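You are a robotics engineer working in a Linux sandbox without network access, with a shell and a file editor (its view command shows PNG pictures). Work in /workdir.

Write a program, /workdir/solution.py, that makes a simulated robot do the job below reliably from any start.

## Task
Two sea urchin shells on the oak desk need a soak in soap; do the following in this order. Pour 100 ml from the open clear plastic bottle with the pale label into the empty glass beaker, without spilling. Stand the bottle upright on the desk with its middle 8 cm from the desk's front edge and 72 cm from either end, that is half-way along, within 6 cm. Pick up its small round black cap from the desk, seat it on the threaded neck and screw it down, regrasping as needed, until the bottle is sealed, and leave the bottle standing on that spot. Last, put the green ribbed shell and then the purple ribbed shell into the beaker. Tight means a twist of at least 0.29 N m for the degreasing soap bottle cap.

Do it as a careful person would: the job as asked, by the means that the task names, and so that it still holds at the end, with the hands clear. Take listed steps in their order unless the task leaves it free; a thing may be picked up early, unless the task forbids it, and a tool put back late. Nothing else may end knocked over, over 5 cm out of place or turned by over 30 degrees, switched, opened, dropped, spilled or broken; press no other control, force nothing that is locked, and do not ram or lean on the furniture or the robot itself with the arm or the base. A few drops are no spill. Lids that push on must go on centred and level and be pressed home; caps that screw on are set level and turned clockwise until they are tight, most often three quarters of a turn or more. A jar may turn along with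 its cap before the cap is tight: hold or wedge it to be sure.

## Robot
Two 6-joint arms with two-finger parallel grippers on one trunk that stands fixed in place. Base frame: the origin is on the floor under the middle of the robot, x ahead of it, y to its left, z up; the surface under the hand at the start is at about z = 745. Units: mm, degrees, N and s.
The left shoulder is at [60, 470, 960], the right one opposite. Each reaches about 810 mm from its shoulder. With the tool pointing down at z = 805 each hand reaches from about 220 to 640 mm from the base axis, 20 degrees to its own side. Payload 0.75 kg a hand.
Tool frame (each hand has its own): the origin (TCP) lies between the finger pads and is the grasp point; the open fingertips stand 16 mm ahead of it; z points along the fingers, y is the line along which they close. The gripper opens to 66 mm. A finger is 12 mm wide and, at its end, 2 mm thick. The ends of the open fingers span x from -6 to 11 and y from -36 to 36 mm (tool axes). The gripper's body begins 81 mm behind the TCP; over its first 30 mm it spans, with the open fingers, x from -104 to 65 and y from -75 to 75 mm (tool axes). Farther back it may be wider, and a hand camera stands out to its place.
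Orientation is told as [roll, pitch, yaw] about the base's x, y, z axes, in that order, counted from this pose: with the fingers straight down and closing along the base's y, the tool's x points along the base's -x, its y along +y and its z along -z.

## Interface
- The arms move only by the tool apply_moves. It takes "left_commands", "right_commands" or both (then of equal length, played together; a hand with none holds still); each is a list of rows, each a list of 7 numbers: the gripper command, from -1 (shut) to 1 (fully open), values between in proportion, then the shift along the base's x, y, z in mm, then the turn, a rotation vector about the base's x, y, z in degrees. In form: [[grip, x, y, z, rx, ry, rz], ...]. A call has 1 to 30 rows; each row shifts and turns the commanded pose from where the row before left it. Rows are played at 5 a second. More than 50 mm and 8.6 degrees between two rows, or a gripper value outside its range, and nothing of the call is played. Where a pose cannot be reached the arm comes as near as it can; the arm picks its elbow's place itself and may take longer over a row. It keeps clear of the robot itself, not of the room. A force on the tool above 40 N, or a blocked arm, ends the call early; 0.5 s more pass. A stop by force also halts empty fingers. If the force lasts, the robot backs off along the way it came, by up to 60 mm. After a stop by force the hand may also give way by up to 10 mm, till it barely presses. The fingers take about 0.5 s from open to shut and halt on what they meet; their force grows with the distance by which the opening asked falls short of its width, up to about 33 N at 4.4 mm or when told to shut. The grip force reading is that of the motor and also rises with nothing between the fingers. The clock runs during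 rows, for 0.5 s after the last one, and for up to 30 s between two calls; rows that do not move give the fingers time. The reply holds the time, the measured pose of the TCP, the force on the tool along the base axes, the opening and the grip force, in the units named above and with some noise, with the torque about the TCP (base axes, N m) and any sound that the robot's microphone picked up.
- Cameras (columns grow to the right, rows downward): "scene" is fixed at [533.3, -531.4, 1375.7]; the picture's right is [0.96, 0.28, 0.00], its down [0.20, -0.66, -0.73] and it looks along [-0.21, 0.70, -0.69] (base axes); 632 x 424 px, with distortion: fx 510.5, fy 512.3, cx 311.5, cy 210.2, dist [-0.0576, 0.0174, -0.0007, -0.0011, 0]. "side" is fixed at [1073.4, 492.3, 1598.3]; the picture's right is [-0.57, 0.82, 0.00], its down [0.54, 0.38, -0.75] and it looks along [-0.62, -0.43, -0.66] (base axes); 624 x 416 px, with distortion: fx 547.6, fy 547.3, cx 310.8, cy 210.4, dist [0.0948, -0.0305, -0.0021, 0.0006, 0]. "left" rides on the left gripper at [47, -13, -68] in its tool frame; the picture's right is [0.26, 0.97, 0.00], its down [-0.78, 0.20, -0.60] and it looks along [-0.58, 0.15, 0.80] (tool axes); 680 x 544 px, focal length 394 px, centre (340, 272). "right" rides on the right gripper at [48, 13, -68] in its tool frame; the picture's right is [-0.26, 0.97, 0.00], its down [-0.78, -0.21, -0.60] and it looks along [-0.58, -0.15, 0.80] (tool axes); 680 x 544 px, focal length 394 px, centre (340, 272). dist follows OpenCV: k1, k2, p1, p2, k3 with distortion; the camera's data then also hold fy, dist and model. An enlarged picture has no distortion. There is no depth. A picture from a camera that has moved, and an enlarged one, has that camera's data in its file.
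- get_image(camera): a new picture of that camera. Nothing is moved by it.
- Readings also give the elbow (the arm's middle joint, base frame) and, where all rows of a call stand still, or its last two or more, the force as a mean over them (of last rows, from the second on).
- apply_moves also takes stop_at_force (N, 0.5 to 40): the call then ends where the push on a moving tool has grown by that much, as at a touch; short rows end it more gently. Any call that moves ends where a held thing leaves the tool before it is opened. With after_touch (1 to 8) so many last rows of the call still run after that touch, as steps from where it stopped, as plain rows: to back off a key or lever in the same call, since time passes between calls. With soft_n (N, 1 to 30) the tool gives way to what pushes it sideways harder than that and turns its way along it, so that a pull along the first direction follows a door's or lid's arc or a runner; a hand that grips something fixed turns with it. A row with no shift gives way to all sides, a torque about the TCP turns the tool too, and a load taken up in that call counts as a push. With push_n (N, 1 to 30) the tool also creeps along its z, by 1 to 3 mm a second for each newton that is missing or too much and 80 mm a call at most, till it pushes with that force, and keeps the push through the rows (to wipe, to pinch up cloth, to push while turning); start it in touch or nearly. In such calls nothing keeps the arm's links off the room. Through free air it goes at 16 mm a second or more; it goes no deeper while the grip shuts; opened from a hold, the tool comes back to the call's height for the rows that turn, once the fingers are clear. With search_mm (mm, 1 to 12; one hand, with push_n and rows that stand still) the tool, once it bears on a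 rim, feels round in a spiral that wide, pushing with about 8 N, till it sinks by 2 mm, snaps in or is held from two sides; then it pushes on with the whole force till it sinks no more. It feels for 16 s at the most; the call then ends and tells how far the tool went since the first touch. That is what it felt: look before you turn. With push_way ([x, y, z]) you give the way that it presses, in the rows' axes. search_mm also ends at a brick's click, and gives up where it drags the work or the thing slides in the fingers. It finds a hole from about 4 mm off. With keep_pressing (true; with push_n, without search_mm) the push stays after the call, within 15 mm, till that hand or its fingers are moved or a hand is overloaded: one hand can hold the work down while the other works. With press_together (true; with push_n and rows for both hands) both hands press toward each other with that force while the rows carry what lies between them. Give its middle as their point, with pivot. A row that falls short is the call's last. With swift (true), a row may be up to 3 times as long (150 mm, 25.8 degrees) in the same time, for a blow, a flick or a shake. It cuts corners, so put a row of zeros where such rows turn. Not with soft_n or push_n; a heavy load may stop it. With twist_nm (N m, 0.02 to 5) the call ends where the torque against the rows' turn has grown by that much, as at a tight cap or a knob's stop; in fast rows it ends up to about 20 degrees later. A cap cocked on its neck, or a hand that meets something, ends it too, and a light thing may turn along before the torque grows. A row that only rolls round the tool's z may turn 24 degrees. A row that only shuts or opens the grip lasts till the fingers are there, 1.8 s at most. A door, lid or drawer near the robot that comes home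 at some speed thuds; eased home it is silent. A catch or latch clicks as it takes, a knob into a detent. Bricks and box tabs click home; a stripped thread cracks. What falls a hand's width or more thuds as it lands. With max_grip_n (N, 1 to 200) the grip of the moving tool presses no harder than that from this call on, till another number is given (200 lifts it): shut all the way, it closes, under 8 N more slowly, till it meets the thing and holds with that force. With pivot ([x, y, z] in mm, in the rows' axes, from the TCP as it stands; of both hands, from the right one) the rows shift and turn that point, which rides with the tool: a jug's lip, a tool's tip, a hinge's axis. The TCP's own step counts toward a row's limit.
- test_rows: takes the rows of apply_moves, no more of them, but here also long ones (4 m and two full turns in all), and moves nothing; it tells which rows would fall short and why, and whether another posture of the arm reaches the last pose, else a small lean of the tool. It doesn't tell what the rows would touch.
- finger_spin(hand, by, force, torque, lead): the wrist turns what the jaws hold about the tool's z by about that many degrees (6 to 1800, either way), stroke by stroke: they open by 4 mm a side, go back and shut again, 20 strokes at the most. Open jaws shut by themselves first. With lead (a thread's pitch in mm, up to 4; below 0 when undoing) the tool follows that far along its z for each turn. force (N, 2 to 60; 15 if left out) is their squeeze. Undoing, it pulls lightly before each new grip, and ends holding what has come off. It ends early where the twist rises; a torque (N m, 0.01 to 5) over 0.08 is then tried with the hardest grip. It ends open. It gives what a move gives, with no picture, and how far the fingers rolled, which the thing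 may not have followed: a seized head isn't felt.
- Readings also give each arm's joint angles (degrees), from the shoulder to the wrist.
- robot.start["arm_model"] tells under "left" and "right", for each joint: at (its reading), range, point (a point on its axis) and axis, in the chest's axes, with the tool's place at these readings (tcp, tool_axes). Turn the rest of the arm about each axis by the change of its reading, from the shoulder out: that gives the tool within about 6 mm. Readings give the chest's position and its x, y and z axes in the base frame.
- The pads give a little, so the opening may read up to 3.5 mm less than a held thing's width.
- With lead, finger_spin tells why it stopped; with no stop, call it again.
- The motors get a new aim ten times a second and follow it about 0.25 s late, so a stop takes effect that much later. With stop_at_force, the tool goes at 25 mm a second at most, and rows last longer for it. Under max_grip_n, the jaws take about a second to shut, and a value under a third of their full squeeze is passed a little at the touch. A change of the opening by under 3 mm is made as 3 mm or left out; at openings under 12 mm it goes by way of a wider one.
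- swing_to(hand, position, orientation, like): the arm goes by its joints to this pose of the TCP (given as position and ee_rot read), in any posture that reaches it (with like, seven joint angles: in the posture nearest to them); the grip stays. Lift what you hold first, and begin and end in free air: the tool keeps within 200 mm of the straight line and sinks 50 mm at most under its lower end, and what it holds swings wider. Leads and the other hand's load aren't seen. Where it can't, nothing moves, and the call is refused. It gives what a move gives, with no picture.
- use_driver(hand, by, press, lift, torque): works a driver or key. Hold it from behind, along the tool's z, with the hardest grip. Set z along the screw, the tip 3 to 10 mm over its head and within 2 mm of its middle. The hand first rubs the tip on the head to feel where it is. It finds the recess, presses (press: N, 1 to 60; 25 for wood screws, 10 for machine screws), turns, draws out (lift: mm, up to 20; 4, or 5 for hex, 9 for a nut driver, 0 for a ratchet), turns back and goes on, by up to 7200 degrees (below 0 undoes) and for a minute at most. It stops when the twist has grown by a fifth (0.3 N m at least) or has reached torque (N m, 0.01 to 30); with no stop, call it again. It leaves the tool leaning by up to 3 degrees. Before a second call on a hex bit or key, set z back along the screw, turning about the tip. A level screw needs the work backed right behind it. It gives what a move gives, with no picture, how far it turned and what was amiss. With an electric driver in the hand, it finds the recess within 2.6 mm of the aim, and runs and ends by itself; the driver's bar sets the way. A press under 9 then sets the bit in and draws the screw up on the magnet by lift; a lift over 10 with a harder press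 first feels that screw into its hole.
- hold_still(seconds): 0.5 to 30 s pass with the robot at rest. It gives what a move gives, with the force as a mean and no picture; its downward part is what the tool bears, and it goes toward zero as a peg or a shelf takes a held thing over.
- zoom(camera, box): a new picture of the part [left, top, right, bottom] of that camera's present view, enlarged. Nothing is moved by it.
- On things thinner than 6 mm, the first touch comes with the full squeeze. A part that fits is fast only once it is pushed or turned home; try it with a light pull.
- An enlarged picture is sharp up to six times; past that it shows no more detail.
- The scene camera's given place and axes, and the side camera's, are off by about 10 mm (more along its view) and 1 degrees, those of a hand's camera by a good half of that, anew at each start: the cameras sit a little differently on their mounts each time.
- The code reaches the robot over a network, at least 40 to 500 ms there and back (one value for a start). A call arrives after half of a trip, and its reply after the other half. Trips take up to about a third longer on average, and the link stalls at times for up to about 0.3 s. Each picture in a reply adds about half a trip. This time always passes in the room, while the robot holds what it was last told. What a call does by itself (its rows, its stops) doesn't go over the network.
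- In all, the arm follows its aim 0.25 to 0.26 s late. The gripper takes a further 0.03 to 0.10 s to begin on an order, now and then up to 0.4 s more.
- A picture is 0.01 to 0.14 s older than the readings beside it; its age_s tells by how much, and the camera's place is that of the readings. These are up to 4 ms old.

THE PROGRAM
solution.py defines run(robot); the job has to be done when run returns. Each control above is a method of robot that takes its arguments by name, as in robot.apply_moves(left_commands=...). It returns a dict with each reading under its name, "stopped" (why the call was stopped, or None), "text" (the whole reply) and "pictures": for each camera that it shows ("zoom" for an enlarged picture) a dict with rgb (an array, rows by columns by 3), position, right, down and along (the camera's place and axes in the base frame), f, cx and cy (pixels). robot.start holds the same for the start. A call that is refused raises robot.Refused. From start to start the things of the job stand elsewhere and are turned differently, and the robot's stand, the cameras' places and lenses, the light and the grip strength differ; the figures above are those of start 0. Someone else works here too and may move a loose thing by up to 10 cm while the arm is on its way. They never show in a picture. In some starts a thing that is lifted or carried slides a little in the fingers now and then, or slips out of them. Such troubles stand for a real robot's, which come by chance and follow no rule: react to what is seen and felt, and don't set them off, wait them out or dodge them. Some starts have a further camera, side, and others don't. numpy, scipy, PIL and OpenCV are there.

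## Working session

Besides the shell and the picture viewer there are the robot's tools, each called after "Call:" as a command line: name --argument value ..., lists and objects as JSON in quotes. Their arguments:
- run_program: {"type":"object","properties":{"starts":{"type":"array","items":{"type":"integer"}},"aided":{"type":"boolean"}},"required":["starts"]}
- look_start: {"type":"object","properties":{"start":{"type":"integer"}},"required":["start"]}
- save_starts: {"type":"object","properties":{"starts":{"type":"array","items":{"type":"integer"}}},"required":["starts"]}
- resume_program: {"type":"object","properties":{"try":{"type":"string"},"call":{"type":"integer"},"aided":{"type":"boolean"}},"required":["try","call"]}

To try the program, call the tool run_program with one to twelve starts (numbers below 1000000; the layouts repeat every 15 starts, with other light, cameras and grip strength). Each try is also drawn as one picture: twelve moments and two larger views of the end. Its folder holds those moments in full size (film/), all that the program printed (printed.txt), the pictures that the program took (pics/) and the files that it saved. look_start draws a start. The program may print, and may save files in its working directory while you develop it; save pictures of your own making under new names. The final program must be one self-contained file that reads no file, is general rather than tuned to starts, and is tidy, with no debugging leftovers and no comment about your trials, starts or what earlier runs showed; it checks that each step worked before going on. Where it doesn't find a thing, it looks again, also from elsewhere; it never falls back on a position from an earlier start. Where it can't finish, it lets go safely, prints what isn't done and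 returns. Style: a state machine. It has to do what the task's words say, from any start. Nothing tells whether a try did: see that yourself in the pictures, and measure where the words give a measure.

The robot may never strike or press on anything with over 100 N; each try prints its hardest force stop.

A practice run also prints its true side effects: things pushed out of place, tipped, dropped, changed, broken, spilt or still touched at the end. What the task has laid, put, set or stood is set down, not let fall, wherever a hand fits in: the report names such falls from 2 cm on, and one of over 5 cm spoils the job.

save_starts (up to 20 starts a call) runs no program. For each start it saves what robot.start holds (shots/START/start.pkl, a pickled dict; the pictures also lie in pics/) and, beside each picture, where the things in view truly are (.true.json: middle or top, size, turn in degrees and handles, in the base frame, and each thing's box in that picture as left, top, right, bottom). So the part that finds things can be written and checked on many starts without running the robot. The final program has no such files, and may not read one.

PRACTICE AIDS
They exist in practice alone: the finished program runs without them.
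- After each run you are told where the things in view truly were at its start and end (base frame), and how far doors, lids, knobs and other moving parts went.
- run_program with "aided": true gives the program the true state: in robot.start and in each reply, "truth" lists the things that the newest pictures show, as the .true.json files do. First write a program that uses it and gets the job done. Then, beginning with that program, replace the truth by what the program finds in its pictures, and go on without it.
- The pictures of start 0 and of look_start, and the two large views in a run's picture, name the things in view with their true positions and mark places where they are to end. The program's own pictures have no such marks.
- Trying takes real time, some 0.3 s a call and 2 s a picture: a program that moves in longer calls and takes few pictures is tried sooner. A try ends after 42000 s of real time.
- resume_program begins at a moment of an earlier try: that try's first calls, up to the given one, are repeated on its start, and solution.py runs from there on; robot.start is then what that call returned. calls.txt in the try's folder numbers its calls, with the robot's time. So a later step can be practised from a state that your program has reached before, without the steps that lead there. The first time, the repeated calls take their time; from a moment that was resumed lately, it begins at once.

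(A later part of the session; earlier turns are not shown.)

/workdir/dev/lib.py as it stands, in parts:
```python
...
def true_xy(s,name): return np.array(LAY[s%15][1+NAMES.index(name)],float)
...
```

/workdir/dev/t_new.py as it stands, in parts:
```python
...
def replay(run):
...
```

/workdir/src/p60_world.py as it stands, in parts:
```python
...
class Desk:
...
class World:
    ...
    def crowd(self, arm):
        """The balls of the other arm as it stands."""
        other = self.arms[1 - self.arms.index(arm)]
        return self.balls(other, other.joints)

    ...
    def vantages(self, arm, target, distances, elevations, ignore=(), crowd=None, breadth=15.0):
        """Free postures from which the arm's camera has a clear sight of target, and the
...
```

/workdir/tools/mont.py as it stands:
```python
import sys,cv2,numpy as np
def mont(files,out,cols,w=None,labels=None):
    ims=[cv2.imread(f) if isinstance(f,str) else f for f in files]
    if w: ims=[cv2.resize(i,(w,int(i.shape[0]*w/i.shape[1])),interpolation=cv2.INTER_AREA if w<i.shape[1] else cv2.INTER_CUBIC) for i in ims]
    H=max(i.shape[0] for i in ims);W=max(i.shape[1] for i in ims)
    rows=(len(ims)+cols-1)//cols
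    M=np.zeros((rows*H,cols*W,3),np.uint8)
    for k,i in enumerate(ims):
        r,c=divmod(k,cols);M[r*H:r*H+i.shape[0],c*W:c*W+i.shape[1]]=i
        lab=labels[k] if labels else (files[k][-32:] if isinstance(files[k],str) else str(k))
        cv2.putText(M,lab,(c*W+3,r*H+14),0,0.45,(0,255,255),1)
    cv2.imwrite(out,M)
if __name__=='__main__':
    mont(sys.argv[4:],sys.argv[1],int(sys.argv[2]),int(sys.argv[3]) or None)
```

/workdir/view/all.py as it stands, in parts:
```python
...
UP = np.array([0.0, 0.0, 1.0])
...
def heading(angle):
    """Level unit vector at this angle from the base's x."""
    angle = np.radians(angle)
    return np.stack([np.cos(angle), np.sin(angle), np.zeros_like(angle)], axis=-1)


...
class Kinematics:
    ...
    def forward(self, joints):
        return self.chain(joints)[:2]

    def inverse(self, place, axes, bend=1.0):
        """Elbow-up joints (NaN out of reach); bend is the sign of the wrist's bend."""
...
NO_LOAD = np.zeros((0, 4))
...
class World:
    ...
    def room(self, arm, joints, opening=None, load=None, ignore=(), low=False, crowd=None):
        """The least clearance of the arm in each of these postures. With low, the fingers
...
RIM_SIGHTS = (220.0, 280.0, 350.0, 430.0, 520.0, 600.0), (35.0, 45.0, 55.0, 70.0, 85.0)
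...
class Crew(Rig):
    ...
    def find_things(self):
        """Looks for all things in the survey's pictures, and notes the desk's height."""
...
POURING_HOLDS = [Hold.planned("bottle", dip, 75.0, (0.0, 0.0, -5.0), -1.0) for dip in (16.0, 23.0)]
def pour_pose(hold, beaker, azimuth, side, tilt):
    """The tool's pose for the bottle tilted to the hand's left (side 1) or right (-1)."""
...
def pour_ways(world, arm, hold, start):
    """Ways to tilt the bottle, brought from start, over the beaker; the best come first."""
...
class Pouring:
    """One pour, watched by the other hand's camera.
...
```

View /workdir/view/m.png

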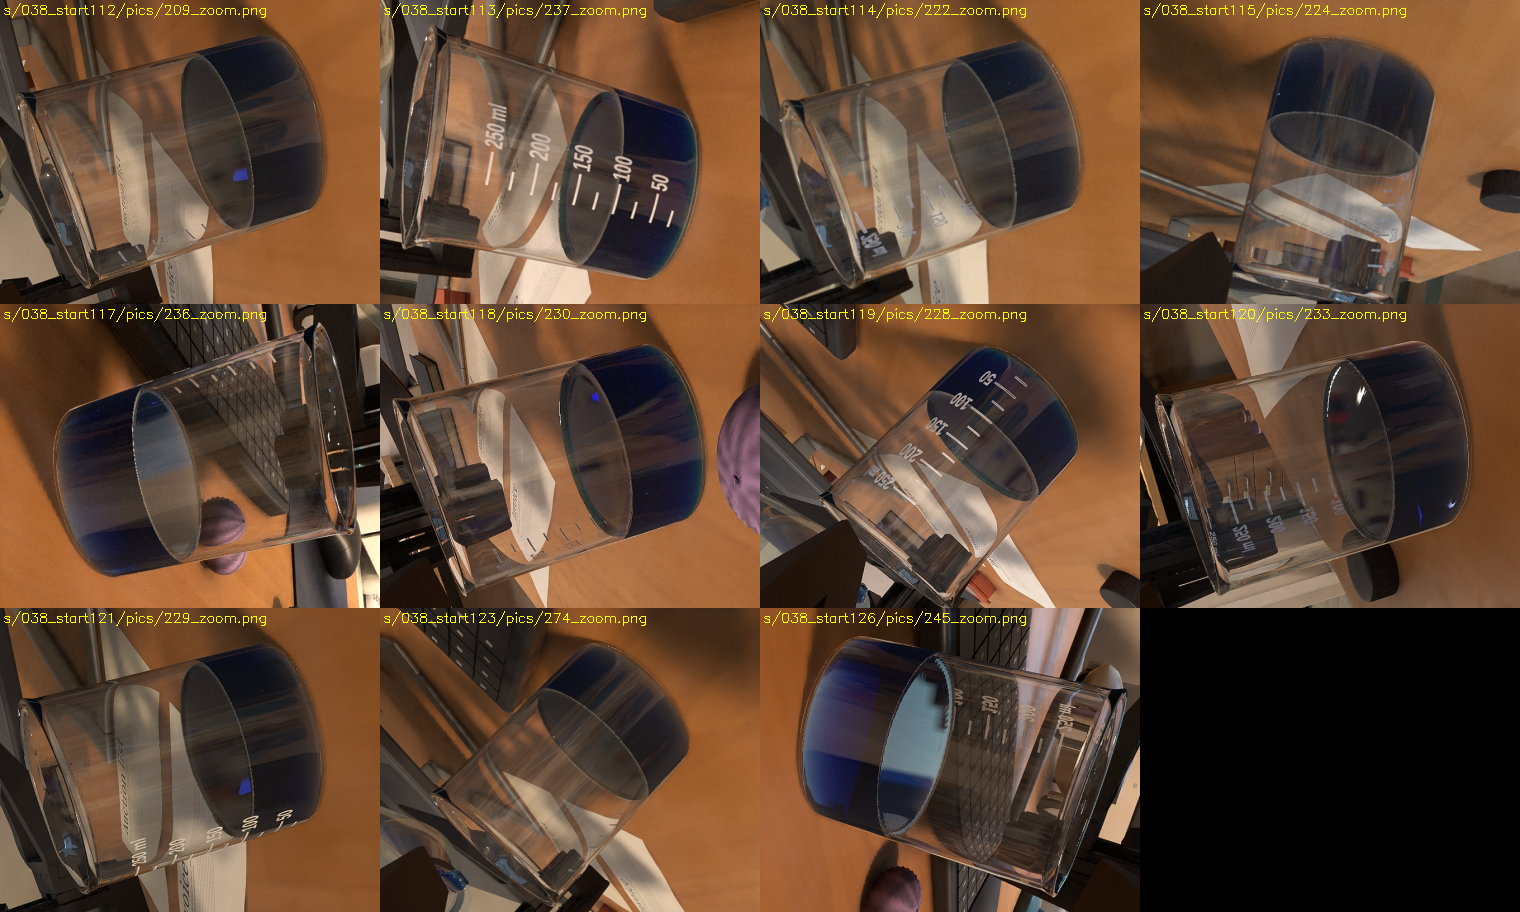

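View /workdir/runs/038_start123/film.png

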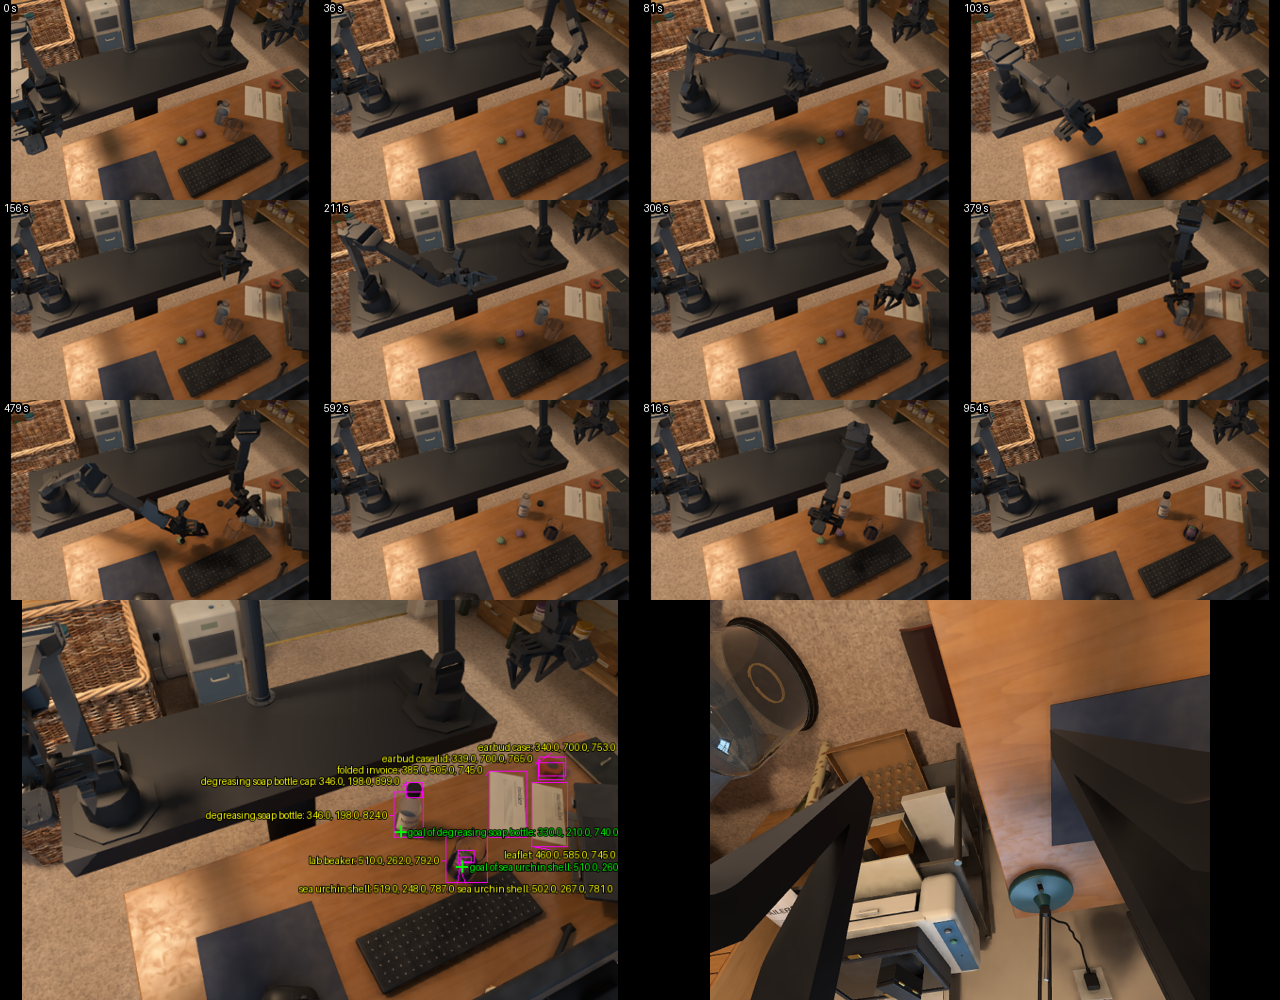

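```bash
cd /workdir/dev; cat > t_123.py <<'EOF'
from t_new import *
lib.log=lambda *a:None
c,V=replay('038_start123'); c.find_things(); w=c.world; print([a.zero for a in c.arms],w.places['beaker'],w.top)
w.desk=Desk(np.r_[true_xy(123,'goal'),w.top],heading(0.))
for a in c.arms: a.motor=a.home-a.zero
foot=w.places.pop('bottle')
for a in c.arms:
  for h in POURING_HOLDS:
    a.hold=h
    ways=pour_ways(w,a,h,foot); out=[]
    for way in ways[:14]:
        p=Pouring(c,a,way); rim=p.beaker+94*UP
        out.append('%.0f az%.0f s%d ab%d lo%d'%(way.cost,way.azimuth,way.side,len(w.vantages(p.watcher,rim,*RIM_SIGHTS,('beaker',),p.crowd())[0]),len(p.vantages())))
    print(a.name,len(ways),out); a.hold=None
EOF
python t_123.py; sed -n '/def vantages/,/def /p' ../src/p60_world.py
```

```text
[array([ 1.43, -0.12, -0.21, -2.97,  1.39,  1.5 ]), array([-0.25, -0.28,  0.23,  1.28, -0.88, -4.07])] [509.2  262.7  746.22] 745.6875000000001
left 39 ['9 az-20 s-1 ab295 lo564', '9 az-15 s-1 ab293 lo550', '9 az-25 s-1 ab295 lo565', '9 az-10 s-1 ab272 lo542', '9 az-30 s-1 ab296 lo567', '9 az-5 s-1 ab256 lo532', '9 az-35 s-1 ab296 lo570', '9 az0 s-1 ab255 lo501', '9 az-40 s-1 ab296 lo570', '10 az5 s-1 ab222 lo484', '10 az-45 s-1 ab296 lo570', '10 az10 s-1 ab197 lo457', '10 az-50 s-1 ab296 lo570', '10 az15 s-1 ab194 lo411']
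left 39 ['15 az-20 s-1 ab259 lo540', '15 az-15 s-1 ab256 lo510', '15 az-25 s-1 ab260 lo548', '15 az-10 s-1 ab200 lo497', '15 az-30 s-1 ab295 lo556', '15 az-5 s-1 ab196 lo481', '15 az-35 s-1 ab295 lo566', '16 az0 s-1 ab195 lo439', '16 az-40 s-1 ab295 lo566', '16 az5 s-1 ab126 lo413', '16 az-45 s-1 ab296 lo570', '16 az10 s-1 ab117 lo372', '16 az-50 s-1 ab296 lo570', '17 az15 s-1 ab114 lo326']
right 0 []
right 0 []
    def vantages(self, arm, target, distances, elevations, ignore=(), crowd=None, breadth=15.0):
        """Free postures from which the arm's camera has a clear sight of target, and the
        camera's place in each. Elevation is the angle by which the sight slopes down."""
        crowd = self.crowd(arm) if crowd is None else crowd
        azimuth, elevation, distance, spin, bend = grid(
            np.arange(-180, 180, 15), elevations, distances, np.arange(-150, 151, 30), (1, -1))
        sight = tool_axes(azimuth, elevation, spin)
        aside = np.cross(unit(BEST_SIGHT - arm.camera), UP)
        axes = sight @ from_rotvec(unit(aside) * np.degrees(np.arcsin(np.linalg.norm(aside))))
        eyes = target - distance[:, None] * sight[..., 2]
        joints = arm.kin.inverse(eyes - axes @ arm.camera, axes, bend)
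        keep = ((joints[:, 2] > LEAST_ELBOW + 8.0) & (np.abs(joints[:, 3]) < 100.0)
                & (np.abs(joints[:, 4]) > 12.0) & (eyes[:, 0] > PLATE[1, 0]))
        joints, eyes = joints[keep], eyes[keep]
        keep = self.room(arm, joints, crowd=crowd) > 30.0
        joints, eyes = joints[keep], eyes[keep]
        short = np.linspace(35.0, np.linalg.norm(target - eyes, axis=1), 14).T     # of the target
        line = target + short[..., None] * unit(eyes - target)[:, None]
        radii = breadth * (1.0 - short / short[:, -1:])
        keep = self.gaps(line, radii, ignore, crowd).min(axis=-1) > 0.0
        return joints[keep], eyes[keep]


def shortest_chain(nodes, is_free):
```

```bash
cd /workdir/dev; cat > t_123b.py <<'EOF'
from t_new import *
lib.log=lambda *a:None
c,V=replay('038_start123'); c.find_things(); w=c.world
w.desk=Desk(np.r_[true_xy(123,'goal'),w.top],heading(0.))
for a in c.arms: a.motor=a.home-a.zero
foot=w.places.pop('bottle'); a=c.arms[0]; print(foot)
for h0 in POURING_HOLDS:
  for d in ((0,0,0),(4,0,0),(-4,0,0),(0,0,4),(0,0,-4)):
    h=replace(h0,foot=h0.foot+d)
    j=a.kin.inverse(*pour_pose(h,w.places['beaker'],-20.,-1.,np.arange(0,105.,8)),h.bend)
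    print(d,w.room(a,j,low=True,opening=58.,load=NO_LOAD,ignore=('bottle',)).round(),w.room(a,j,low=True,opening=58.,load=h.load,ignore=('bottle','beaker')).min().round())
for n in sorted(V):
    if 125<n<215 and V[n].arm is a:
        p,A=a.kin.forward(V[n].motor+a.zero); dip=np.degrees(np.arcsin(-A[2,2]))
        print(n,p.round(),'%.0f'%dip,end='; ')
EOF
python t_123b.py
```

```text
[417.8  257.4  746.15]
(0, 0, 0) [18. 20. 23. 25. 24. 23. 18. 15. 13. 16. 20. 24. 21. 18.] 74.0
(4, 0, 0) [19. 21. 23. 25. 25. 23. 17. 13.  9. 13. 16. 20. 21. 18.] 73.0
(-4, 0, 0) [17. 20. 24. 25. 24. 23. 20. 17. 16. 20. 24. 24. 21. 19.] 75.0
(0, 0, 4) [19. 21. 24. 26. 26. 24. 20. 16. 14. 18. 22. 25. 24. 22.] 73.0
(0, 0, -4) [17. 19. 22. 25. 23. 22. 18. 13. 11. 15. 19. 21. 18. 15.] 74.0
(0, 0, 0) [18. 20. 23. 25. 24. 22. 17. 12.  7. 10. 14. 16. 12.  8.] 68.0
(4, 0, 0) [20. 21. 23. 25. 25. 23. 16. 10.  4.  6. 10. 13. 12.  8.] 67.0
(-4, 0, 0) [17. 20. 24. 25. 24. 23. 18. 13. 10. 14. 18. 16. 12.  9.] 69.0
(0, 0, 4) [20. 21. 24. 26. 25. 24. 18. 13.  8. 11. 15. 18. 15. 12.] 68.0
(0, 0, -4) [17. 19. 23. 25. 23. 21. 16. 10.  6.  9. 13. 14.  9.  5.] 69.0
127 [483. 289. 918.] 65; 130 [416. 284. 973.] 63; 134 [363. 273. 846.] 23; 143 [382. 268. 836.] 23; 151 [423. 256. 820.] 22; 153 [422. 258. 848.] 23; 178 [474. 292. 918.] 53; 181 [396. 289. 967.] 53; 188 [369. 276. 837.] 16; 190 [386. 269. 830.] 16; 199 [424. 248. 817.] 16; 201 [423. 249. 845.] 16; 203 [421. 304. 855.] 16; 205 [421. 375. 855.] 16; 207 [490. 368. 848.] 17; 209 [547. 356. 847.] 17; 
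```

```bash
cd /workdir; python tools/build.py /tmp/v5.py && cp /tmp/v5.py solution.py && cp /tmp/v5.py view/v5.py; python -c "import solution"; sed -n '/def await_calm/,/def check_places/p' solution.py; rm -rf __pycache__
```

```text
left? 6 Units are mm, degrees, N and ml; places are in the robot's base frame.
left? 109 same way round on both arms; all methods also take stacks of them."""
left? 533 can read as a force that stops it; then it goes on from there, a few times at most."""
left? 2201 raises a Setback; then the hands recover and the state is tried again."""
2471 lines
unused ['_', '__getitem__']
    def await_calm(self):
        """Reads the beaker's content once nothing more is running into it, and checks in
        each picture that the beaker is still under the bottle's mouth."""
        for _ in range(12):
            view = self.picture()
            if self.gauge.beaker_seen(view) < self.least_seen:
                self.least_seen -= 0.06         # it may be the picture that is poor
                raise Missing("beaker")
            before, self.content = self.content, self.gauge.read(view)
            if abs(self.content - before) < 2.0:
                return
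            self.crew.pause(1.0)

    def check_places(self):
```

Call:
run_program --starts '[116,122,124,125,127,128,129,130,131,132,133,135]'

```text
start 116: the program ran to its end; ended at 795 s after 389 calls; force stops 0; side effects: none; picture: runs/039_start116/film.png
truly, at the start (base frame, mm): degreasing soap bottle middle [427.0, -188.0, 824.0], turned -167.0 degrees; lab beaker middle [521.0, -63.0, 792.0], turned 96.0 degrees; desk top top [566.0, -269.0, 745.0], turned -135.0 degrees; sea urchin shell middle [337.0, -248.0, 757.0], turned -32.0 degrees; sea urchin shell middle [418.0, -291.0, 757.0], turned -135.0 degrees; degreasing soap bottle cap middle [460.0, -7.0, 753.0], turned -135.0 degrees; wide monitor middle [678.0, -508.0, 981.0], turned -135.0 degrees; keyboard middle [552.0, -332.0, 753.0], turned -134.0 degrees
truly, at the end (base frame, mm): degreasing soap bottle middle [359.0, -83.0, 824.0], turned -170.0 degrees; lab beaker middle [521.0, -63.0, 792.0], turned 96.0 degrees; desk top top [566.0, -269.0, 745.0], turned -135.0 degrees; sea urchin shell middle [520.0, -50.0, 784.0], turned -19.0 degrees; sea urchin shell middle [524.0, -78.0, 788.0], turned -137.0 degrees; computer mouse middle [283.0, -608.0, 767.0], turned -65.0 degrees; wide monitor middle [678.0, -508.0, 981.0], turned -135.0 degrees; mouse mat middle [233.0, -587.0, 746.0], turned -139.0 degrees; wide monitor power button middle [402.0, -756.0, 861.0], slid to -0.0 (shut 0.0, open 3.0); desk lamp shade middle [333.0, -855.0, 1059.0], turned to -0.0 degrees (shut -10.0, open 45.0); degreasing soap bottle cap middle [359.0, -83.0, 898.0], turned -17.0 degrees
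truly, parts that move: desk lamp shade turns from -10 (shut) to 45 (open) degrees: -0 at the start, -0 to -0 on the way, -0 at the end; earbud case lid turns from 0 (shut) to 110 (open) degrees: -0 at the start, -0 to -0 on the way, -0 at the end; wide monitor power button slides from 0 (shut) to 3 (open) mm: -0 at the start, -0 to -0 on the way, -0 at the end; laptop power button slides from 0 (shut) to 3 (open) mm: -0 at the start, -0 to -0 on the way, -0 at the end
Poured 104 ml.
The job is done.

start 122: the program ran to its end; ended at 805 s after 422 calls; force stops 0; side effects: none; picture: runs/039_start122/film.png
truly, at the start (base frame, mm): degreasing soap bottle middle [430.0, -4.0, 824.0], turned -11.0 degrees; lab beaker middle [547.0, 20.0, 792.0], turned 39.0 degrees; desk top top [672.0, -92.0, 745.0], turned -135.0 degrees; sea urchin shell middle [349.0, -168.0, 757.0], turned -42.0 degrees; sea urchin shell middle [503.0, -81.0, 757.0], turned 104.0 degrees; mouse mat middle [339.0, -410.0, 746.0], turned -139.0 degrees; computer mouse middle [389.0, -431.0, 767.0], turned -65.0 degrees; degreasing soap bottle cap middle [566.0, 170.0, 753.0], turned -135.0 degrees; keyboard middle [658.0, -155.0, 753.0], turned -134.0 degrees
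truly, at the end (base frame, mm): degreasing soap bottle middle [463.0, 91.0, 824.0], turned -5.0 degrees; lab beaker middle [547.0, 20.0, 792.0], turned 39.0 degrees; desk top top [672.0, -92.0, 745.0], turned -135.0 degrees; sea urchin shell middle [543.0, 30.0, 781.0], turned -33.0 degrees; sea urchin shell middle [556.0, 8.0, 788.0], turned 139.0 degrees; desk lamp shade middle [439.0, -678.0, 1059.0], turned to -0.0 degrees (shut -10.0, open 45.0); wide monitor power button middle [509.0, -579.0, 861.0], slid to -0.0 (shut 0.0, open 3.0); desk lamp lower arm middle [386.0, -760.0, 930.0], turned to -0.0 degrees (shut -30.0, open 20.0); computer mouse middle [389.0, -431.0, 767.0], turned -65.0 degrees; mouse mat middle [339.0, -410.0, 746.0], turned -139.0 degrees; desk lamp switch middle [367.0, -699.0, 783.0], turned to -0.0 degrees (shut 0.0, open 50.0); desk lamp middle [407.0, -739.0, 770.0], turned -135.0 degrees
truly, parts that move: desk lamp shade turns from -10 (shut) to 45 (open) degrees: -0 at the start, -0 to -0 on the way, -0 at the end; wide monitor power button slides from 0 (shut) to 3 (open) mm: -0 at the start, -0 to -0 on the way, -0 at the end; desk lamp lower arm turns from -30 (shut) to 20 (open) degrees: -0 at the start, -0 to -0 on the way, -0 at the end; desk lamp switch turns from 0 (shut) to 50 (open) degrees: -0 at the start, -0 to -0 on the way, -0 at the end; desk lamp upper arm turns from -30 (shut) to 40 (open) degrees: -0 at the start, -0 to -0 on the way, -0 at the end; earbud case lid turns from 0 (shut) to 110 (open) degrees: -0 at the start, -0 to -0 on the way, -0 at the end; right desk pedestal first drawer slides from 0 (shut) to 459 (open) mm: 0 at the start, 0 to 0 on the way, 0 at the end; right desk pedestal second drawer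 slides from 0 (shut) to 459 (open) mm: 0 at the start, 0 to 0 on the way, 0 at the end
Poured 98 ml.
The job is done.

start 124: the program ran to its end; ended at 833 s after 396 calls; force stops 0; side effects: none; picture: runs/039_start124/film.png
truly, at the start (base frame, mm): degreasing soap bottle middle [449.0, 250.0, 824.0], turned -173.0 degrees; lab beaker middle [534.0, 135.0, 792.0], turned 9.0 degrees; desk top top [640.0, 160.0, 745.0], turned -90.0 degrees; sea urchin shell middle [458.0, -26.0, 757.0], turned -39.0 degrees; sea urchin shell middle [425.0, 85.0, 757.0], turned -5.0 degrees; degreasing soap bottle cap middle [380.0, 270.0, 753.0], turned -90.0 degrees; folded invoice middle [435.0, 455.0, 745.0], its own corners [[321.0, 484.0, 745.0], [491.0, 351.0, 745.0], [549.0, 426.0, 745.0], [380.0, 559.0, 745.0]], 100% lying open
truly, at the end (base frame, mm): degreasing soap bottle middle [359.0, 160.0, 824.0], turned 176.0 degrees; lab beaker middle [534.0, 135.0, 792.0], turned 9.0 degrees; desk top top [640.0, 160.0, 745.0], turned -90.0 degrees; sea urchin shell middle [546.0, 130.0, 782.0], turned -20.0 degrees; sea urchin shell middle [523.0, 142.0, 789.0], turned -23.0 degrees; folded invoice middle [435.0, 455.0, 745.0], its own corners [[321.0, 484.0, 745.0], [491.0, 351.0, 745.0], [549.0, 426.0, 745.0], [380.0, 559.0, 745.0]], 100% lying open; degreasing soap bottle cap middle [359.0, 160.0, 898.0], turned -7.0 degrees; earbud case lid middle [389.0, 650.0, 765.0], turned to -0.0 degrees (shut 0.0, open 110.0); earbud case middle [390.0, 650.0, 753.0], turned -78.0 degrees; leaflet middle [510.0, 535.0, 745.0], its own corners [[406.0, 567.0, 745.0], [559.0, 438.0, 745.0], [614.0, 503.0, 745.0], [461.0, 632.0, 745.0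]], 100% lying open
truly, parts that move: earbud case lid turns from 0 (shut) to 110 (open) degrees: -0 at the start, -0 to -0 on the way, -0 at the end; wide monitor power button slides from 0 (shut) to 3 (open) mm: -0 at the start, -0 to -0 on the way, -0 at the end; desk lamp shade turns from -10 (shut) to 45 (open) degrees: -0 at the start, -0 to -0 on the way, -0 at the end; desk lamp upper arm turns from -30 (shut) to 40 (open) degrees: -0 at the start, -0 to -0 on the way, -0 at the end; desk lamp lower arm turns from -30 (shut) to 20 (open) degrees: -0 at the start, -0 to -0 on the way, -0 at the end; laptop power button slides from 0 (shut) to 3 (open) mm: -0 at the start, -0 to -0 on the way, -0 at the end; laptop lid turns from 0 (shut) to 125 (open) degrees: 97 at the start, 97 to 97 on the way, 97 at the end
Poured 101 ml.
The job is done.

start 125: the program ran to its end; ended at 805 s after 423 calls; force stops 0; side effects: none; picture: runs/039_start125/film.png
truly, at the start (base frame, mm): degreasing soap bottle middle [373.0, 69.0, 824.0], turned 59.0 degrees; lab beaker middle [525.0, 296.0, 792.0], turned -101.0 degrees; desk top top [640.0, 160.0, 745.0], turned -90.0 degrees; sea urchin shell middle [463.0, 88.0, 757.0], turned 167.0 degrees; sea urchin shell middle [518.0, 150.0, 757.0], turned 98.0 degrees; degreasing soap bottle cap middle [380.0, 270.0, 753.0], turned -90.0 degrees
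truly, at the end (base frame, mm): degreasing soap bottle middle [379.0, 161.0, 824.0], turned 66.0 degrees; lab beaker middle [525.0, 296.0, 792.0], turned -101.0 degrees; desk top top [640.0, 160.0, 745.0], turned -90.0 degrees; sea urchin shell middle [536.0, 295.0, 782.0], turned -121.0 degrees; sea urchin shell middle [509.0, 293.0, 786.0], turned 114.0 degrees; folded invoice middle [435.0, 455.0, 745.0], its own corners [[321.0, 484.0, 745.0], [490.0, 351.0, 745.0], [549.0, 426.0, 745.0], [380.0, 559.0, 745.0]], 100% lying open; degreasing soap bottle cap middle [379.0, 161.0, 899.0], turned -6.0 degrees; earbud case lid middle [389.0, 650.0, 765.0], turned to -0.0 degrees (shut 0.0, open 110.0); earbud case middle [390.0, 650.0, 753.0], turned -78.0 degrees; leaflet middle [510.0, 535.0, 745.0], its own corners [[406.0, 567.0, 745.0], [559.0, 438.0, 745.0], [614.0, 503.0, 745.0], [461.0, 632.0, 745.0]], 100% lying open
truly, parts that move: earbud case lid turns from 0 (shut) to 110 (open) degrees: -0 at the start, -0 to -0 on the way, -0 at the end; laptop lid turns from 0 (shut) to 125 (open) degrees: 97 at the start, 97 to 97 on the way, 97 at the end; laptop power button slides from 0 (shut) to 3 (open) mm: -0 at the start, -0 to -0 on the way, -0 at the end
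Poured 96 ml.
The job is done.

start 127: the program ran to its end; ended at 787 s after 403 calls; force stops 0; side effects: none; picture: runs/039_start127/film.png
truly, at the start (base frame, mm): degreasing soap bottle middle [393.0, 246.0, 824.0], turned 46.0 degrees; lab beaker middle [525.0, 279.0, 792.0], turned -102.0 degrees; desk top top [640.0, 210.0, 745.0], turned -90.0 degrees; sea urchin shell middle [475.0, 21.0, 757.0], turned 90.0 degrees; sea urchin shell middle [554.0, 42.0, 757.0], turned -134.0 degrees; degreasing soap bottle cap middle [380.0, 320.0, 753.0], turned -90.0 degrees; mouse mat middle [630.0, -250.0, 746.0], turned -94.0 degrees
truly, at the end (base frame, mm): degreasing soap bottle middle [372.0, 195.0, 824.0], turned 38.0 degrees; lab beaker middle [525.0, 279.0, 792.0], turned -102.0 degrees; desk top top [640.0, 210.0, 745.0], turned -90.0 degrees; sea urchin shell middle [535.0, 271.0, 783.0], turned 88.0 degrees; sea urchin shell middle [508.0, 282.0, 785.0], turned -108.0 degrees; degreasing soap bottle cap middle [372.0, 195.0, 899.0], turned -15.0 degrees; folded invoice middle [435.0, 505.0, 745.0], its own corners [[321.0, 534.0, 745.0], [490.0, 401.0, 745.0], [549.0, 476.0, 745.0], [380.0, 609.0, 745.0]], 100% lying open; earbud case lid middle [389.0, 700.0, 765.0], turned to -0.0 degrees (shut 0.0, open 110.0); earbud case middle [390.0, 700.0, 753.0], turned -78.0 degrees; leaflet middle [510.0, 585.0, 745.0], its own corners [[406.0, 617.0, 745.0], [559.0, 488.0, 745.0], [614.0, 553.0, 745.0], [461.0, 682.0, 745.0]], 100% lying open
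truly, parts that move: earbud case lid turns from 0 (shut) to 110 (open) degrees: -0 at the start, -0 to -0 on the way, -0 at the end; wide monitor power button slides from 0 (shut) to 3 (open) mm: -0 at the start, -0 to -0 on the way, -0 at the end; laptop lid turns from 0 (shut) to 125 (open) degrees: 97 at the start, 97 to 97 on the way, 97 at the end; laptop power button slides from 0 (shut) to 3 (open) mm: -0 at the start, -0 to -0 on the way, -0 at the end
Poured 96 ml.
Setback in take_shell: the green shell is no longer where it was
The job is done.

start 128: the program ran to its end; ended at 852 s after 391 calls; force stops 0; side effects: none; picture: runs/039_start128/film.png
truly, at the start (base frame, mm): degreasing soap bottle middle [431.0, 148.0, 824.0], turned -82.0 degrees; lab beaker middle [541.0, 299.0, 792.0], turned 5.0 degrees; desk top top [640.0, 160.0, 745.0], turned -90.0 degrees; sea urchin shell middle [528.0, -48.0, 757.0], turned 167.0 degrees; sea urchin shell middle [463.0, 44.0, 757.0], turned 149.0 degrees; degreasing soap bottle cap middle [380.0, 270.0, 753.0], turned -90.0 degrees; folded invoice middle [435.0, 455.0, 745.0], its own corners [[321.0, 484.0, 745.0], [491.0, 351.0, 745.0], [549.0, 426.0, 745.0], [380.0, 559.0, 745.0]], 100% lying open
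truly, at the end (base frame, mm): degreasing soap bottle middle [381.0, 157.0, 824.0], turned -95.0 degrees; lab beaker middle [541.0, 299.0, 792.0], turned 5.0 degrees; desk top top [640.0, 160.0, 745.0], turned -90.0 degrees; sea urchin shell middle [546.0, 309.0, 781.0], turned 163.0 degrees; sea urchin shell middle [539.0, 283.0, 786.0], turned 177.0 degrees; folded invoice middle [435.0, 455.0, 745.0], its own corners [[321.0, 484.0, 745.0], [491.0, 351.0, 745.0], [549.0, 426.0, 745.0], [380.0, 559.0, 745.0]], 100% lying open; degreasing soap bottle cap middle [381.0, 157.0, 899.0], turned -13.0 degrees; earbud case lid middle [389.0, 650.0, 765.0], turned to -0.0 degrees (shut 0.0, open 110.0); earbud case middle [390.0, 650.0, 753.0], turned -78.0 degrees; leaflet middle [510.0, 535.0, 745.0], its own corners [[406.0, 567.0, 745.0], [559.0, 438.0, 745.0], [614.0, 503.0, 745.0], [461.0, 632.0, 745.0]], 100% lying open
truly, parts that move: earbud case lid turns from 0 (shut) to 110 (open) degrees: -0 at the start, -0 to -0 on the way, -0 at the end; laptop lid turns from 0 (shut) to 125 (open) degrees: 97 at the start, 97 to 97 on the way, 97 at the end; laptop power button slides from 0 (shut) to 3 (open) mm: -0 at the start, -0 to -0 on the way, -0 at the end; desk lamp shade turns from -10 (shut) to 45 (open) degrees: -0 at the start, -0 to -0 on the way, -0 at the end; desk lamp upper arm turns from -30 (shut) to 40 (open) degrees: -0 at the start, -0 to -0 on the way, -0 at the end; desk lamp lower arm turns from -30 (shut) to 20 (open) degrees: -0 at the start, -0 to -0 on the way, -0 at the end
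Poured 96 ml.
Setback in take_shell: the green shell is no longer where it was
The job is done.

start 129: the program ran to its end; ended at 762 s after 428 calls; force stops 0; side effects: none; picture: runs/039_start129/film.png
truly, at the start (base frame, mm): degreasing soap bottle middle [496.0, 107.0, 824.0], turned -128.0 degrees; lab beaker middle [587.0, 247.0, 792.0], turned -141.0 degrees; desk top top [690.0, 160.0, 745.0], turned -90.0 degrees; sea urchin shell middle [471.0, 0.0, 757.0], turned -169.0 degrees; sea urchin shell middle [546.0, -20.0, 757.0], turned -138.0 degrees; degreasing soap bottle cap middle [430.0, 270.0, 753.0], turned -90.0 degrees; folded invoice middle [485.0, 455.0, 745.0], its own corners [[371.0, 484.0, 745.0], [541.0, 351.0, 745.0], [599.0, 426.0, 745.0], [430.0, 559.0, 745.0]], 100% lying open
truly, at the end (base frame, mm): degreasing soap bottle middle [430.0, 164.0, 824.0], turned -131.0 degrees; lab beaker middle [587.0, 247.0, 792.0], turned -141.0 degrees; desk top top [690.0, 160.0, 745.0], turned -90.0 degrees; sea urchin shell middle [593.0, 238.0, 784.0], turned -147.0 degrees; sea urchin shell middle [575.0, 257.0, 788.0], turned -125.0 degrees; earbud case lid middle [439.0, 650.0, 765.0], turned to -0.0 degrees (shut 0.0, open 110.0); folded invoice middle [485.0, 455.0, 745.0], its own corners [[371.0, 484.0, 745.0], [541.0, 351.0, 745.0], [599.0, 426.0, 745.0], [430.0, 559.0, 745.0]], 100% lying open; degreasing soap bottle cap middle [430.0, 164.0, 899.0], turned 1.0 degrees; earbud case middle [440.0, 650.0, 753.0], turned -78.0 degrees; leaflet middle [560.0, 535.0, 745.0], its own corners [[456.0, 567.0, 745.0], [609.0, 438.0, 745.0], [664.0, 503.0, 745.0], [511.0, 632.0, 745.0]], 100% lying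 open
truly, parts that move: earbud case lid turns from 0 (shut) to 110 (open) degrees: -0 at the start, -0 to -0 on the way, -0 at the end; laptop lid turns from 0 (shut) to 125 (open) degrees: 97 at the start, 97 to 97 on the way, 97 at the end; laptop power button slides from 0 (shut) to 3 (open) mm: -0 at the start, -0 to -0 on the way, -0 at the end; wide monitor power button slides from 0 (shut) to 3 (open) mm: -0 at the start, -0 to -0 on the way, -0 at the end
Poured 104 ml.
The job is done.

start 130: the program ran to its end; ended at 959 s after 467 calls; force stops 0; side effects: none; picture: runs/039_start130/film.png
truly, at the start (base frame, mm): degreasing soap bottle middle [390.0, 48.0, 824.0], turned 37.0 degrees; lab beaker middle [433.0, 253.0, 792.0], turned -115.0 degrees; desk top top [590.0, 210.0, 745.0], turned -90.0 degrees; sea urchin shell middle [487.0, 0.0, 757.0], turned -124.0 degrees; sea urchin shell middle [428.0, 143.0, 757.0], turned 105.0 degrees; degreasing soap bottle cap middle [330.0, 320.0, 753.0], turned -90.0 degrees; folded invoice middle [385.0, 505.0, 745.0], its own corners [[271.0, 534.0, 745.0], [441.0, 401.0, 745.0], [499.0, 476.0, 745.0], [330.0, 609.0, 745.0]], 100% lying open; keyboard middle [625.0, 155.0, 753.0], turned -89.0 degrees
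truly, at the end (base frame, mm): degreasing soap bottle middle [312.0, 192.0, 824.0], turned 16.0 degrees; lab beaker middle [433.0, 253.0, 792.0], turned -115.0 degrees; desk top top [590.0, 210.0, 745.0], turned -90.0 degrees; sea urchin shell middle [442.0, 255.0, 782.0], turned -100.0 degrees; sea urchin shell middle [417.0, 245.0, 787.0], turned 130.0 degrees; degreasing soap bottle cap middle [312.0, 192.0, 899.0], turned 21.0 degrees; folded invoice middle [385.0, 505.0, 745.0], its own corners [[271.0, 534.0, 745.0], [441.0, 401.0, 745.0], [499.0, 476.0, 745.0], [330.0, 609.0, 745.0]], 100% lying open; earbud case lid middle [339.0, 700.0, 765.0], turned to -0.0 degrees (shut 0.0, open 110.0); leaflet middle [460.0, 585.0, 745.0], its own corners [[356.0, 617.0, 745.0], [509.0, 488.0, 745.0], [564.0, 553.0, 745.0], [411.0, 682.0, 745.0]], 100% lying open; earbud case middle [340.0, 700.0, 753.0], turned -78.0 degrees
truly, parts that move: earbud case lid turns from 0 (shut) to 110 (open) degrees: -0 at the start, -0 to -0 on the way, -0 at the end; laptop lid turns from 0 (shut) to 125 (open) degrees: 97 at the start, 97 to 97 on the way, 97 at the end; desk lamp shade turns from -10 (shut) to 45 (open) degrees: -0 at the start, -0 to -0 on the way, -0 at the end; desk lamp lower arm turns from -30 (shut) to 20 (open) degrees: -0 at the start, -0 to -0 on the way, -0 at the end; desk lamp switch turns from 0 (shut) to 50 (open) degrees: -0 at the start, -0 to -0 on the way, -0 at the end; laptop power button slides from 0 (shut) to 3 (open) mm: -0 at the start, -0 to -0 on the way, -0 at the end; wide monitor power button slides from 0 (shut) to 3 (open) mm: -0 at the start, -0 to -0 on the way, -0 at the end
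Poured 98 ml.
Setback in stand_bottle: the bottle has slid in the fingers
The job is done.

start 131: the program ran to its end; ended at 836 s after 431 calls; force stops 0; side effects: none; picture: runs/039_start131/film.png
truly, at the start (base frame, mm): degreasing soap bottle middle [427.0, -188.0, 824.0], turned -167.0 degrees; lab beaker middle [521.0, -63.0, 792.0], turned 96.0 degrees; desk top top [566.0, -269.0, 745.0], turned -135.0 degrees; sea urchin shell middle [337.0, -248.0, 757.0], turned -33.0 degrees; sea urchin shell middle [418.0, -291.0, 757.0], turned -135.0 degrees; degreasing soap bottle cap middle [460.0, -7.0, 753.0], turned -135.0 degrees; wide monitor middle [678.0, -508.0, 981.0], turned -135.0 degrees; keyboard middle [552.0, -332.0, 753.0], turned -134.0 degrees
truly, at the end (base frame, mm): degreasing soap bottle middle [360.0, -80.0, 824.0], turned -121.0 degrees; lab beaker middle [521.0, -63.0, 792.0], turned 96.0 degrees; desk top top [566.0, -269.0, 745.0], turned -135.0 degrees; sea urchin shell middle [528.0, -70.0, 781.0], turned -13.0 degrees; sea urchin shell middle [513.0, -48.0, 786.0], turned -135.0 degrees; computer mouse middle [283.0, -608.0, 767.0], turned -65.0 degrees; mouse mat middle [233.0, -587.0, 746.0], turned -139.0 degrees; wide monitor power button middle [402.0, -756.0, 861.0], slid to -0.0 (shut 0.0, open 3.0); wide monitor middle [678.0, -508.0, 981.0], turned -135.0 degrees; degreasing soap bottle cap middle [360.0, -80.0, 898.0], turned -16.0 degrees; keyboard middle [552.0, -332.0, 753.0], turned -134.0 degrees
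truly, parts that move: earbud case lid turns from 0 (shut) to 110 (open) degrees: -0 at the start, -0 to -0 on the way, -0 at the end; desk lamp shade turns from -10 (shut) to 45 (open) degrees: -0 at the start, -0 to -0 on the way, -0 at the end; wide monitor power button slides from 0 (shut) to 3 (open) mm: -0 at the start, -0 to -0 on the way, -0 at the end; laptop power button slides from 0 (shut) to 3 (open) mm: -0 at the start, -0 to -0 on the way, -0 at the end
Poured 94 ml.
Setback in take_shell: the purple shell has been moved
The job is done.

start 132: the program ran to its end; ended at 797 s after 399 calls; force stops 0; side effects: none; picture: runs/039_start132/film.png
truly, at the start (base frame, mm): degreasing soap bottle middle [392.0, -66.0, 824.0], turned -62.0 degrees; lab beaker middle [606.0, -68.0, 792.0], turned 69.0 degrees; desk top top [672.0, -163.0, 745.0], turned -135.0 degrees; sea urchin shell middle [405.0, -285.0, 757.0], turned -108.0 degrees; sea urchin shell middle [535.0, -176.0, 757.0], turned 130.0 degrees; degreasing soap bottle cap middle [566.0, 99.0, 753.0], turned -135.0 degrees
truly, at the end (base frame, mm): degreasing soap bottle middle [485.0, 22.0, 824.0], turned -58.0 degrees; lab beaker middle [606.0, -68.0, 792.0], turned 69.0 degrees; desk top top [672.0, -163.0, 745.0], turned -135.0 degrees; sea urchin shell middle [608.0, -77.0, 783.0], turned -86.0 degrees; sea urchin shell middle [605.0, -51.0, 789.0], turned 128.0 degrees; desk lamp shade middle [439.0, -749.0, 1059.0], turned to -0.0 degrees (shut -10.0, open 45.0); computer mouse middle [389.0, -502.0, 767.0], turned -65.0 degrees; mouse mat middle [339.0, -481.0, 746.0], turned -139.0 degrees; wide monitor power button middle [508.0, -650.0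, 861.0], slid to -0.0 (shut 0.0, open 3.0); desk lamp lower arm middle [385.0, -831.0, 930.0], turned to -0.0 degrees (shut -30.0, open 20.0); desk lamp switch middle [367.0, -770.0, 783.0], turned to -0.0 degrees (shut 0.0, open 50.0)
truly, parts that move: desk lamp switch turns from 0 (shut) to 50 (open) degrees: -0 at the start, -0 to -0 on the way, -0 at the end; desk lamp shade turns from -10 (shut) to 45 (open) degrees: -0 at the start, -0 to -0 on the way, -0 at the end; desk lamp upper arm turns from -30 (shut) to 40 (open) degrees: -0 at the start, -0 to -0 on the way, -0 at the end; desk lamp lower arm turns from -30 (shut) to 20 (open) degrees: -0 at the start, -0 to -0 on the way, -0 at the end; wide monitor power button slides from 0 (shut) to 3 (open) mm: -0 at the start, -0 to -0 on the way, -0 at the end; earbud case lid turns from 0 (shut) to 110 (open) degrees: -0 at the start, -0 to -0 on the way, -0 at the end
Poured 104 ml.
The job is done.

start 133: the program ran to its end; ended at 1002 s after 429 calls; force stops 0; side effects: beaker was pushed out of place; picture: runs/039_start133/film.png
truly, at the start (base frame, mm): degreasing soap bottle middle [384.0, 169.0, 824.0], turned -142.0 degrees; lab beaker middle [501.0, 187.0, 792.0], turned -95.0 degrees; desk top top [590.0, 160.0, 745.0], turned -90.0 degrees; sea urchin shell middle [433.0, -16.0, 757.0], turned -133.0 degrees; sea urchin shell middle [511.0, 99.0, 757.0], turned 83.0 degrees; degreasing soap bottle cap middle [330.0, 270.0, 753.0], turned -90.0 degrees; folded invoice middle [385.0, 455.0, 745.0], its own corners [[271.0, 484.0, 745.0], [441.0, 351.0, 745.0], [499.0, 426.0, 745.0], [330.0, 559.0, 745.0]], 100% lying open
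truly, at the end (base frame, mm): degreasing soap bottle middle [330.0, 158.0, 824.0], turned -165.0 degrees; lab beaker middle [533.0, 220.0, 792.0], turned -137.0 degrees; desk top top [590.0, 160.0, 745.0], turned -90.0 degrees; sea urchin shell middle [543.0, 216.0, 782.0], turned -111.0 degrees; sea urchin shell middle [516.0, 222.0, 786.0], turned 115.0 degrees; folded invoice middle [385.0, 455.0, 745.0], its own corners [[271.0, 484.0, 745.0], [441.0, 351.0, 745.0], [499.0, 426.0, 745.0], [330.0, 559.0, 745.0]], 100% lying open; earbud case lid middle [339.0, 650.0, 765.0], turned to -0.0 degrees (shut 0.0, open 110.0); degreasing soap bottle cap middle [330.0, 158.0, 899.0], turned -30.0 degrees; earbud case middle [340.0, 650.0, 753.0], turned -78.0 degrees; leaflet middle [460.0, 535.0, 745.0], its own corners [[356.0, 567.0, 745.0], [509.0, 438.0, 745.0], [564.0, 503.0, 745.0], [411.0, 632.0, 745.0]], 100% lying open
truly, parts that move: earbud case lid turns from 0 (shut) to 110 (open) degrees: -0 at the start, -0 to -0 on the way, -0 at the end; wide monitor power button slides from 0 (shut) to 3 (open) mm: -0 at the start, -0 to -0 on the way, -0 at the end; desk lamp switch turns from 0 (shut) to 50 (open) degrees: -0 at the start, -0 to -0 on the way, -0 at the end; laptop lid turns from 0 (shut) to 125 (open) degrees: 97 at the start, 97 to 97 on the way, 97 at the end; laptop power button slides from 0 (shut) to 3 (open) mm: -0 at the start, -0 to -0 on the way, -0 at the end
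Setback in aim_bottle: the beaker has been moved
Poured 98 ml.
The job is done.

start 135: the program ran to its end; ended at 1097 s after 504 calls; force stops 0; side effects: none; picture: runs/039_start135/film.png
truly, at the start (base frame, mm): degreasing soap bottle middle [459.0, -39.0, 824.0], turned 43.0 degrees; lab beaker middle [625.0, 99.0, 792.0], turned -152.0 degrees; desk top top [672.0, -92.0, 745.0], turned -135.0 degrees; sea urchin shell middle [450.0, -164.0, 757.0], turned 66.0 degrees; sea urchin shell middle [523.0, -81.0, 757.0], turned 39.0 degrees; degreasing soap bottle cap middle [566.0, 170.0, 753.0], turned -135.0 degrees
truly, at the end (base frame, mm): degreasing soap bottle middle [486.0, 89.0, 824.0], turned 48.0 degrees; lab beaker middle [625.0, 99.0, 792.0], turned -152.0 degrees; desk top top [672.0, -92.0, 745.0], turned -135.0 degrees; sea urchin shell middle [622.0, 88.0, 781.0], turned 84.0 degrees; sea urchin shell middle [627.0, 114.0, 786.0], turned 11.0 degrees; desk lamp shade middle [439.0, -678.0, 1059.0], turned to -0.0 degrees (shut -10.0, open 45.0); wide monitor power button middle [508.0, -579.0, 861.0], slid to -0.0 (shut 0.0, open 3.0); desk lamp lower arm middle [385.0, -760.0, 930.0], turned to -0.0 degrees (shut -30.0, open 20.0); computer mouse middle [389.0, -431.0, 767.0], turned -65.0 degrees; mouse mat middle [339.0, -410.0, 746.0], turned -139.0 degrees; desk lamp switch middle [367.0, -699.0, 783.0], turned to -0.0 degrees (shut 0.0, open 50.0); desk lamp middle [407.0, -739.0, 770.0], turned -135.0 degrees
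truly, parts that move: desk lamp shade turns from -10 (shut) to 45 (open) degrees: -0 at the start, -0 to -0 on the way, -0 at the end; desk lamp lower arm turns from -30 (shut) to 20 (open) degrees: -0 at the start, -0 to -0 on the way, -0 at the end; desk lamp switch turns from 0 (shut) to 50 (open) degrees: -0 at the start, -0 to -0 on the way, -0 at the end; desk lamp upper arm turns from -30 (shut) to 40 (open) degrees: -0 at the start, -0 to -0 on the way, -0 at the end; wide monitor power button slides from 0 (shut) to 3 (open) mm: -0 at the start, -0 to -0 on the way, -0 at the end; earbud case lid turns from 0 (shut) to 110 (open) degrees: -0 at the start, -0 to -0 on the way, -0 at the end
Poured 96 ml.
Setback in take_shell: the purple shell is no longer where it was
Setback in take_shell: the purple shell is not between the fingers
The job is done.
```

```bash
cd /workdir; P=runs/039_start133/pics; ls $P | grep png | awk -F_ '$1>115 && $1<215' | tr '\n' ' '; sed -n '92,165p' runs/039_start133/calls.txt | awk '{printf "%s:%s:%s ",$1,$2,substr($4,1,3)}'; python tools/mont.py view/m.png 5 300 $(ls $P/*.png | awk -F/ '{split($NF,a,"_"); if (a[1]>118) print}' | head -25)
```

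```text
119_right.png 121_right.png 127_left.png 130_left.png 136_left.png 139_left.png 144_left.png 146_left.png 149_left.png 151_left.png 153_left.png 155_left.png 159_right.png 160_zoom.png 162_right.png 164_right.png 172_left.png 176_right.png 177_zoom.png 179_right.png 180_zoom.png 183_right.png 184_zoom.png 188_right.png 189_zoom.png 191_zoom.png 193_zoom.png 195_zoom.png 197_zoom.png 199_zoom.png 202_zoom.png 204_zoom.png 206_zoom.png 208_zoom.png 210_zoom.png 212_zoom.png 214_zoom.png 92:300.0:app 93:301.8:app 94:322.5:app 95:323.0:get 96:325.1:app 97:327.9:app 98:328.4:get 99:332.1:app 100:333.6:swi 101:338.4:app 102:340.2:app 103:340.7:get 104:343.2:app 105:345.0:app 106:345.5:get 107:348.3:app 108:350.2:app 109:352.4:app 110:354.9:app 111:355.4:get 112:358.1:app 113:358.5:get 114:361.6:app 115:362.1:get 116:364.9:app 117:365.4:get 118:368.3:app 119:368.8:get 120:371.6:app 121:372.1:get 122:374.1:app 123:380.6:app 124:381.1:get 125:381.8:zoo 126:385.3:app 127:385.8:get 128:389.5:app 129:390.1:get 130:392.1:app 131:395.1:app 132:397.7:app 133:399.5:app 134:406.1:app 135:408.5:app 136:409.0:get 137:411.1:app 138:412.9:app 139:419.1:app 140:419.6:get 141:420.3:zoo 142:423.9:app 143:424.4:get 144:425.1:zoo 145:431.4:app 146:431.8:get 147:432.6:zoo 148:437.7:app 149:439.5:app 150:441.3:app 151:441.8:get 152:442.5:zoo 153:444.4:app 154:444.9:zoo 155:446.8:app 156:447.3:zoo 157:449.2:app 158:449.7:zoo 159:451.6:app 160:452.1:zoo 161:454.0:app 162:454.5:zoo 163:456.4:app 164:456.9:zoo 165:458.8:app 
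```

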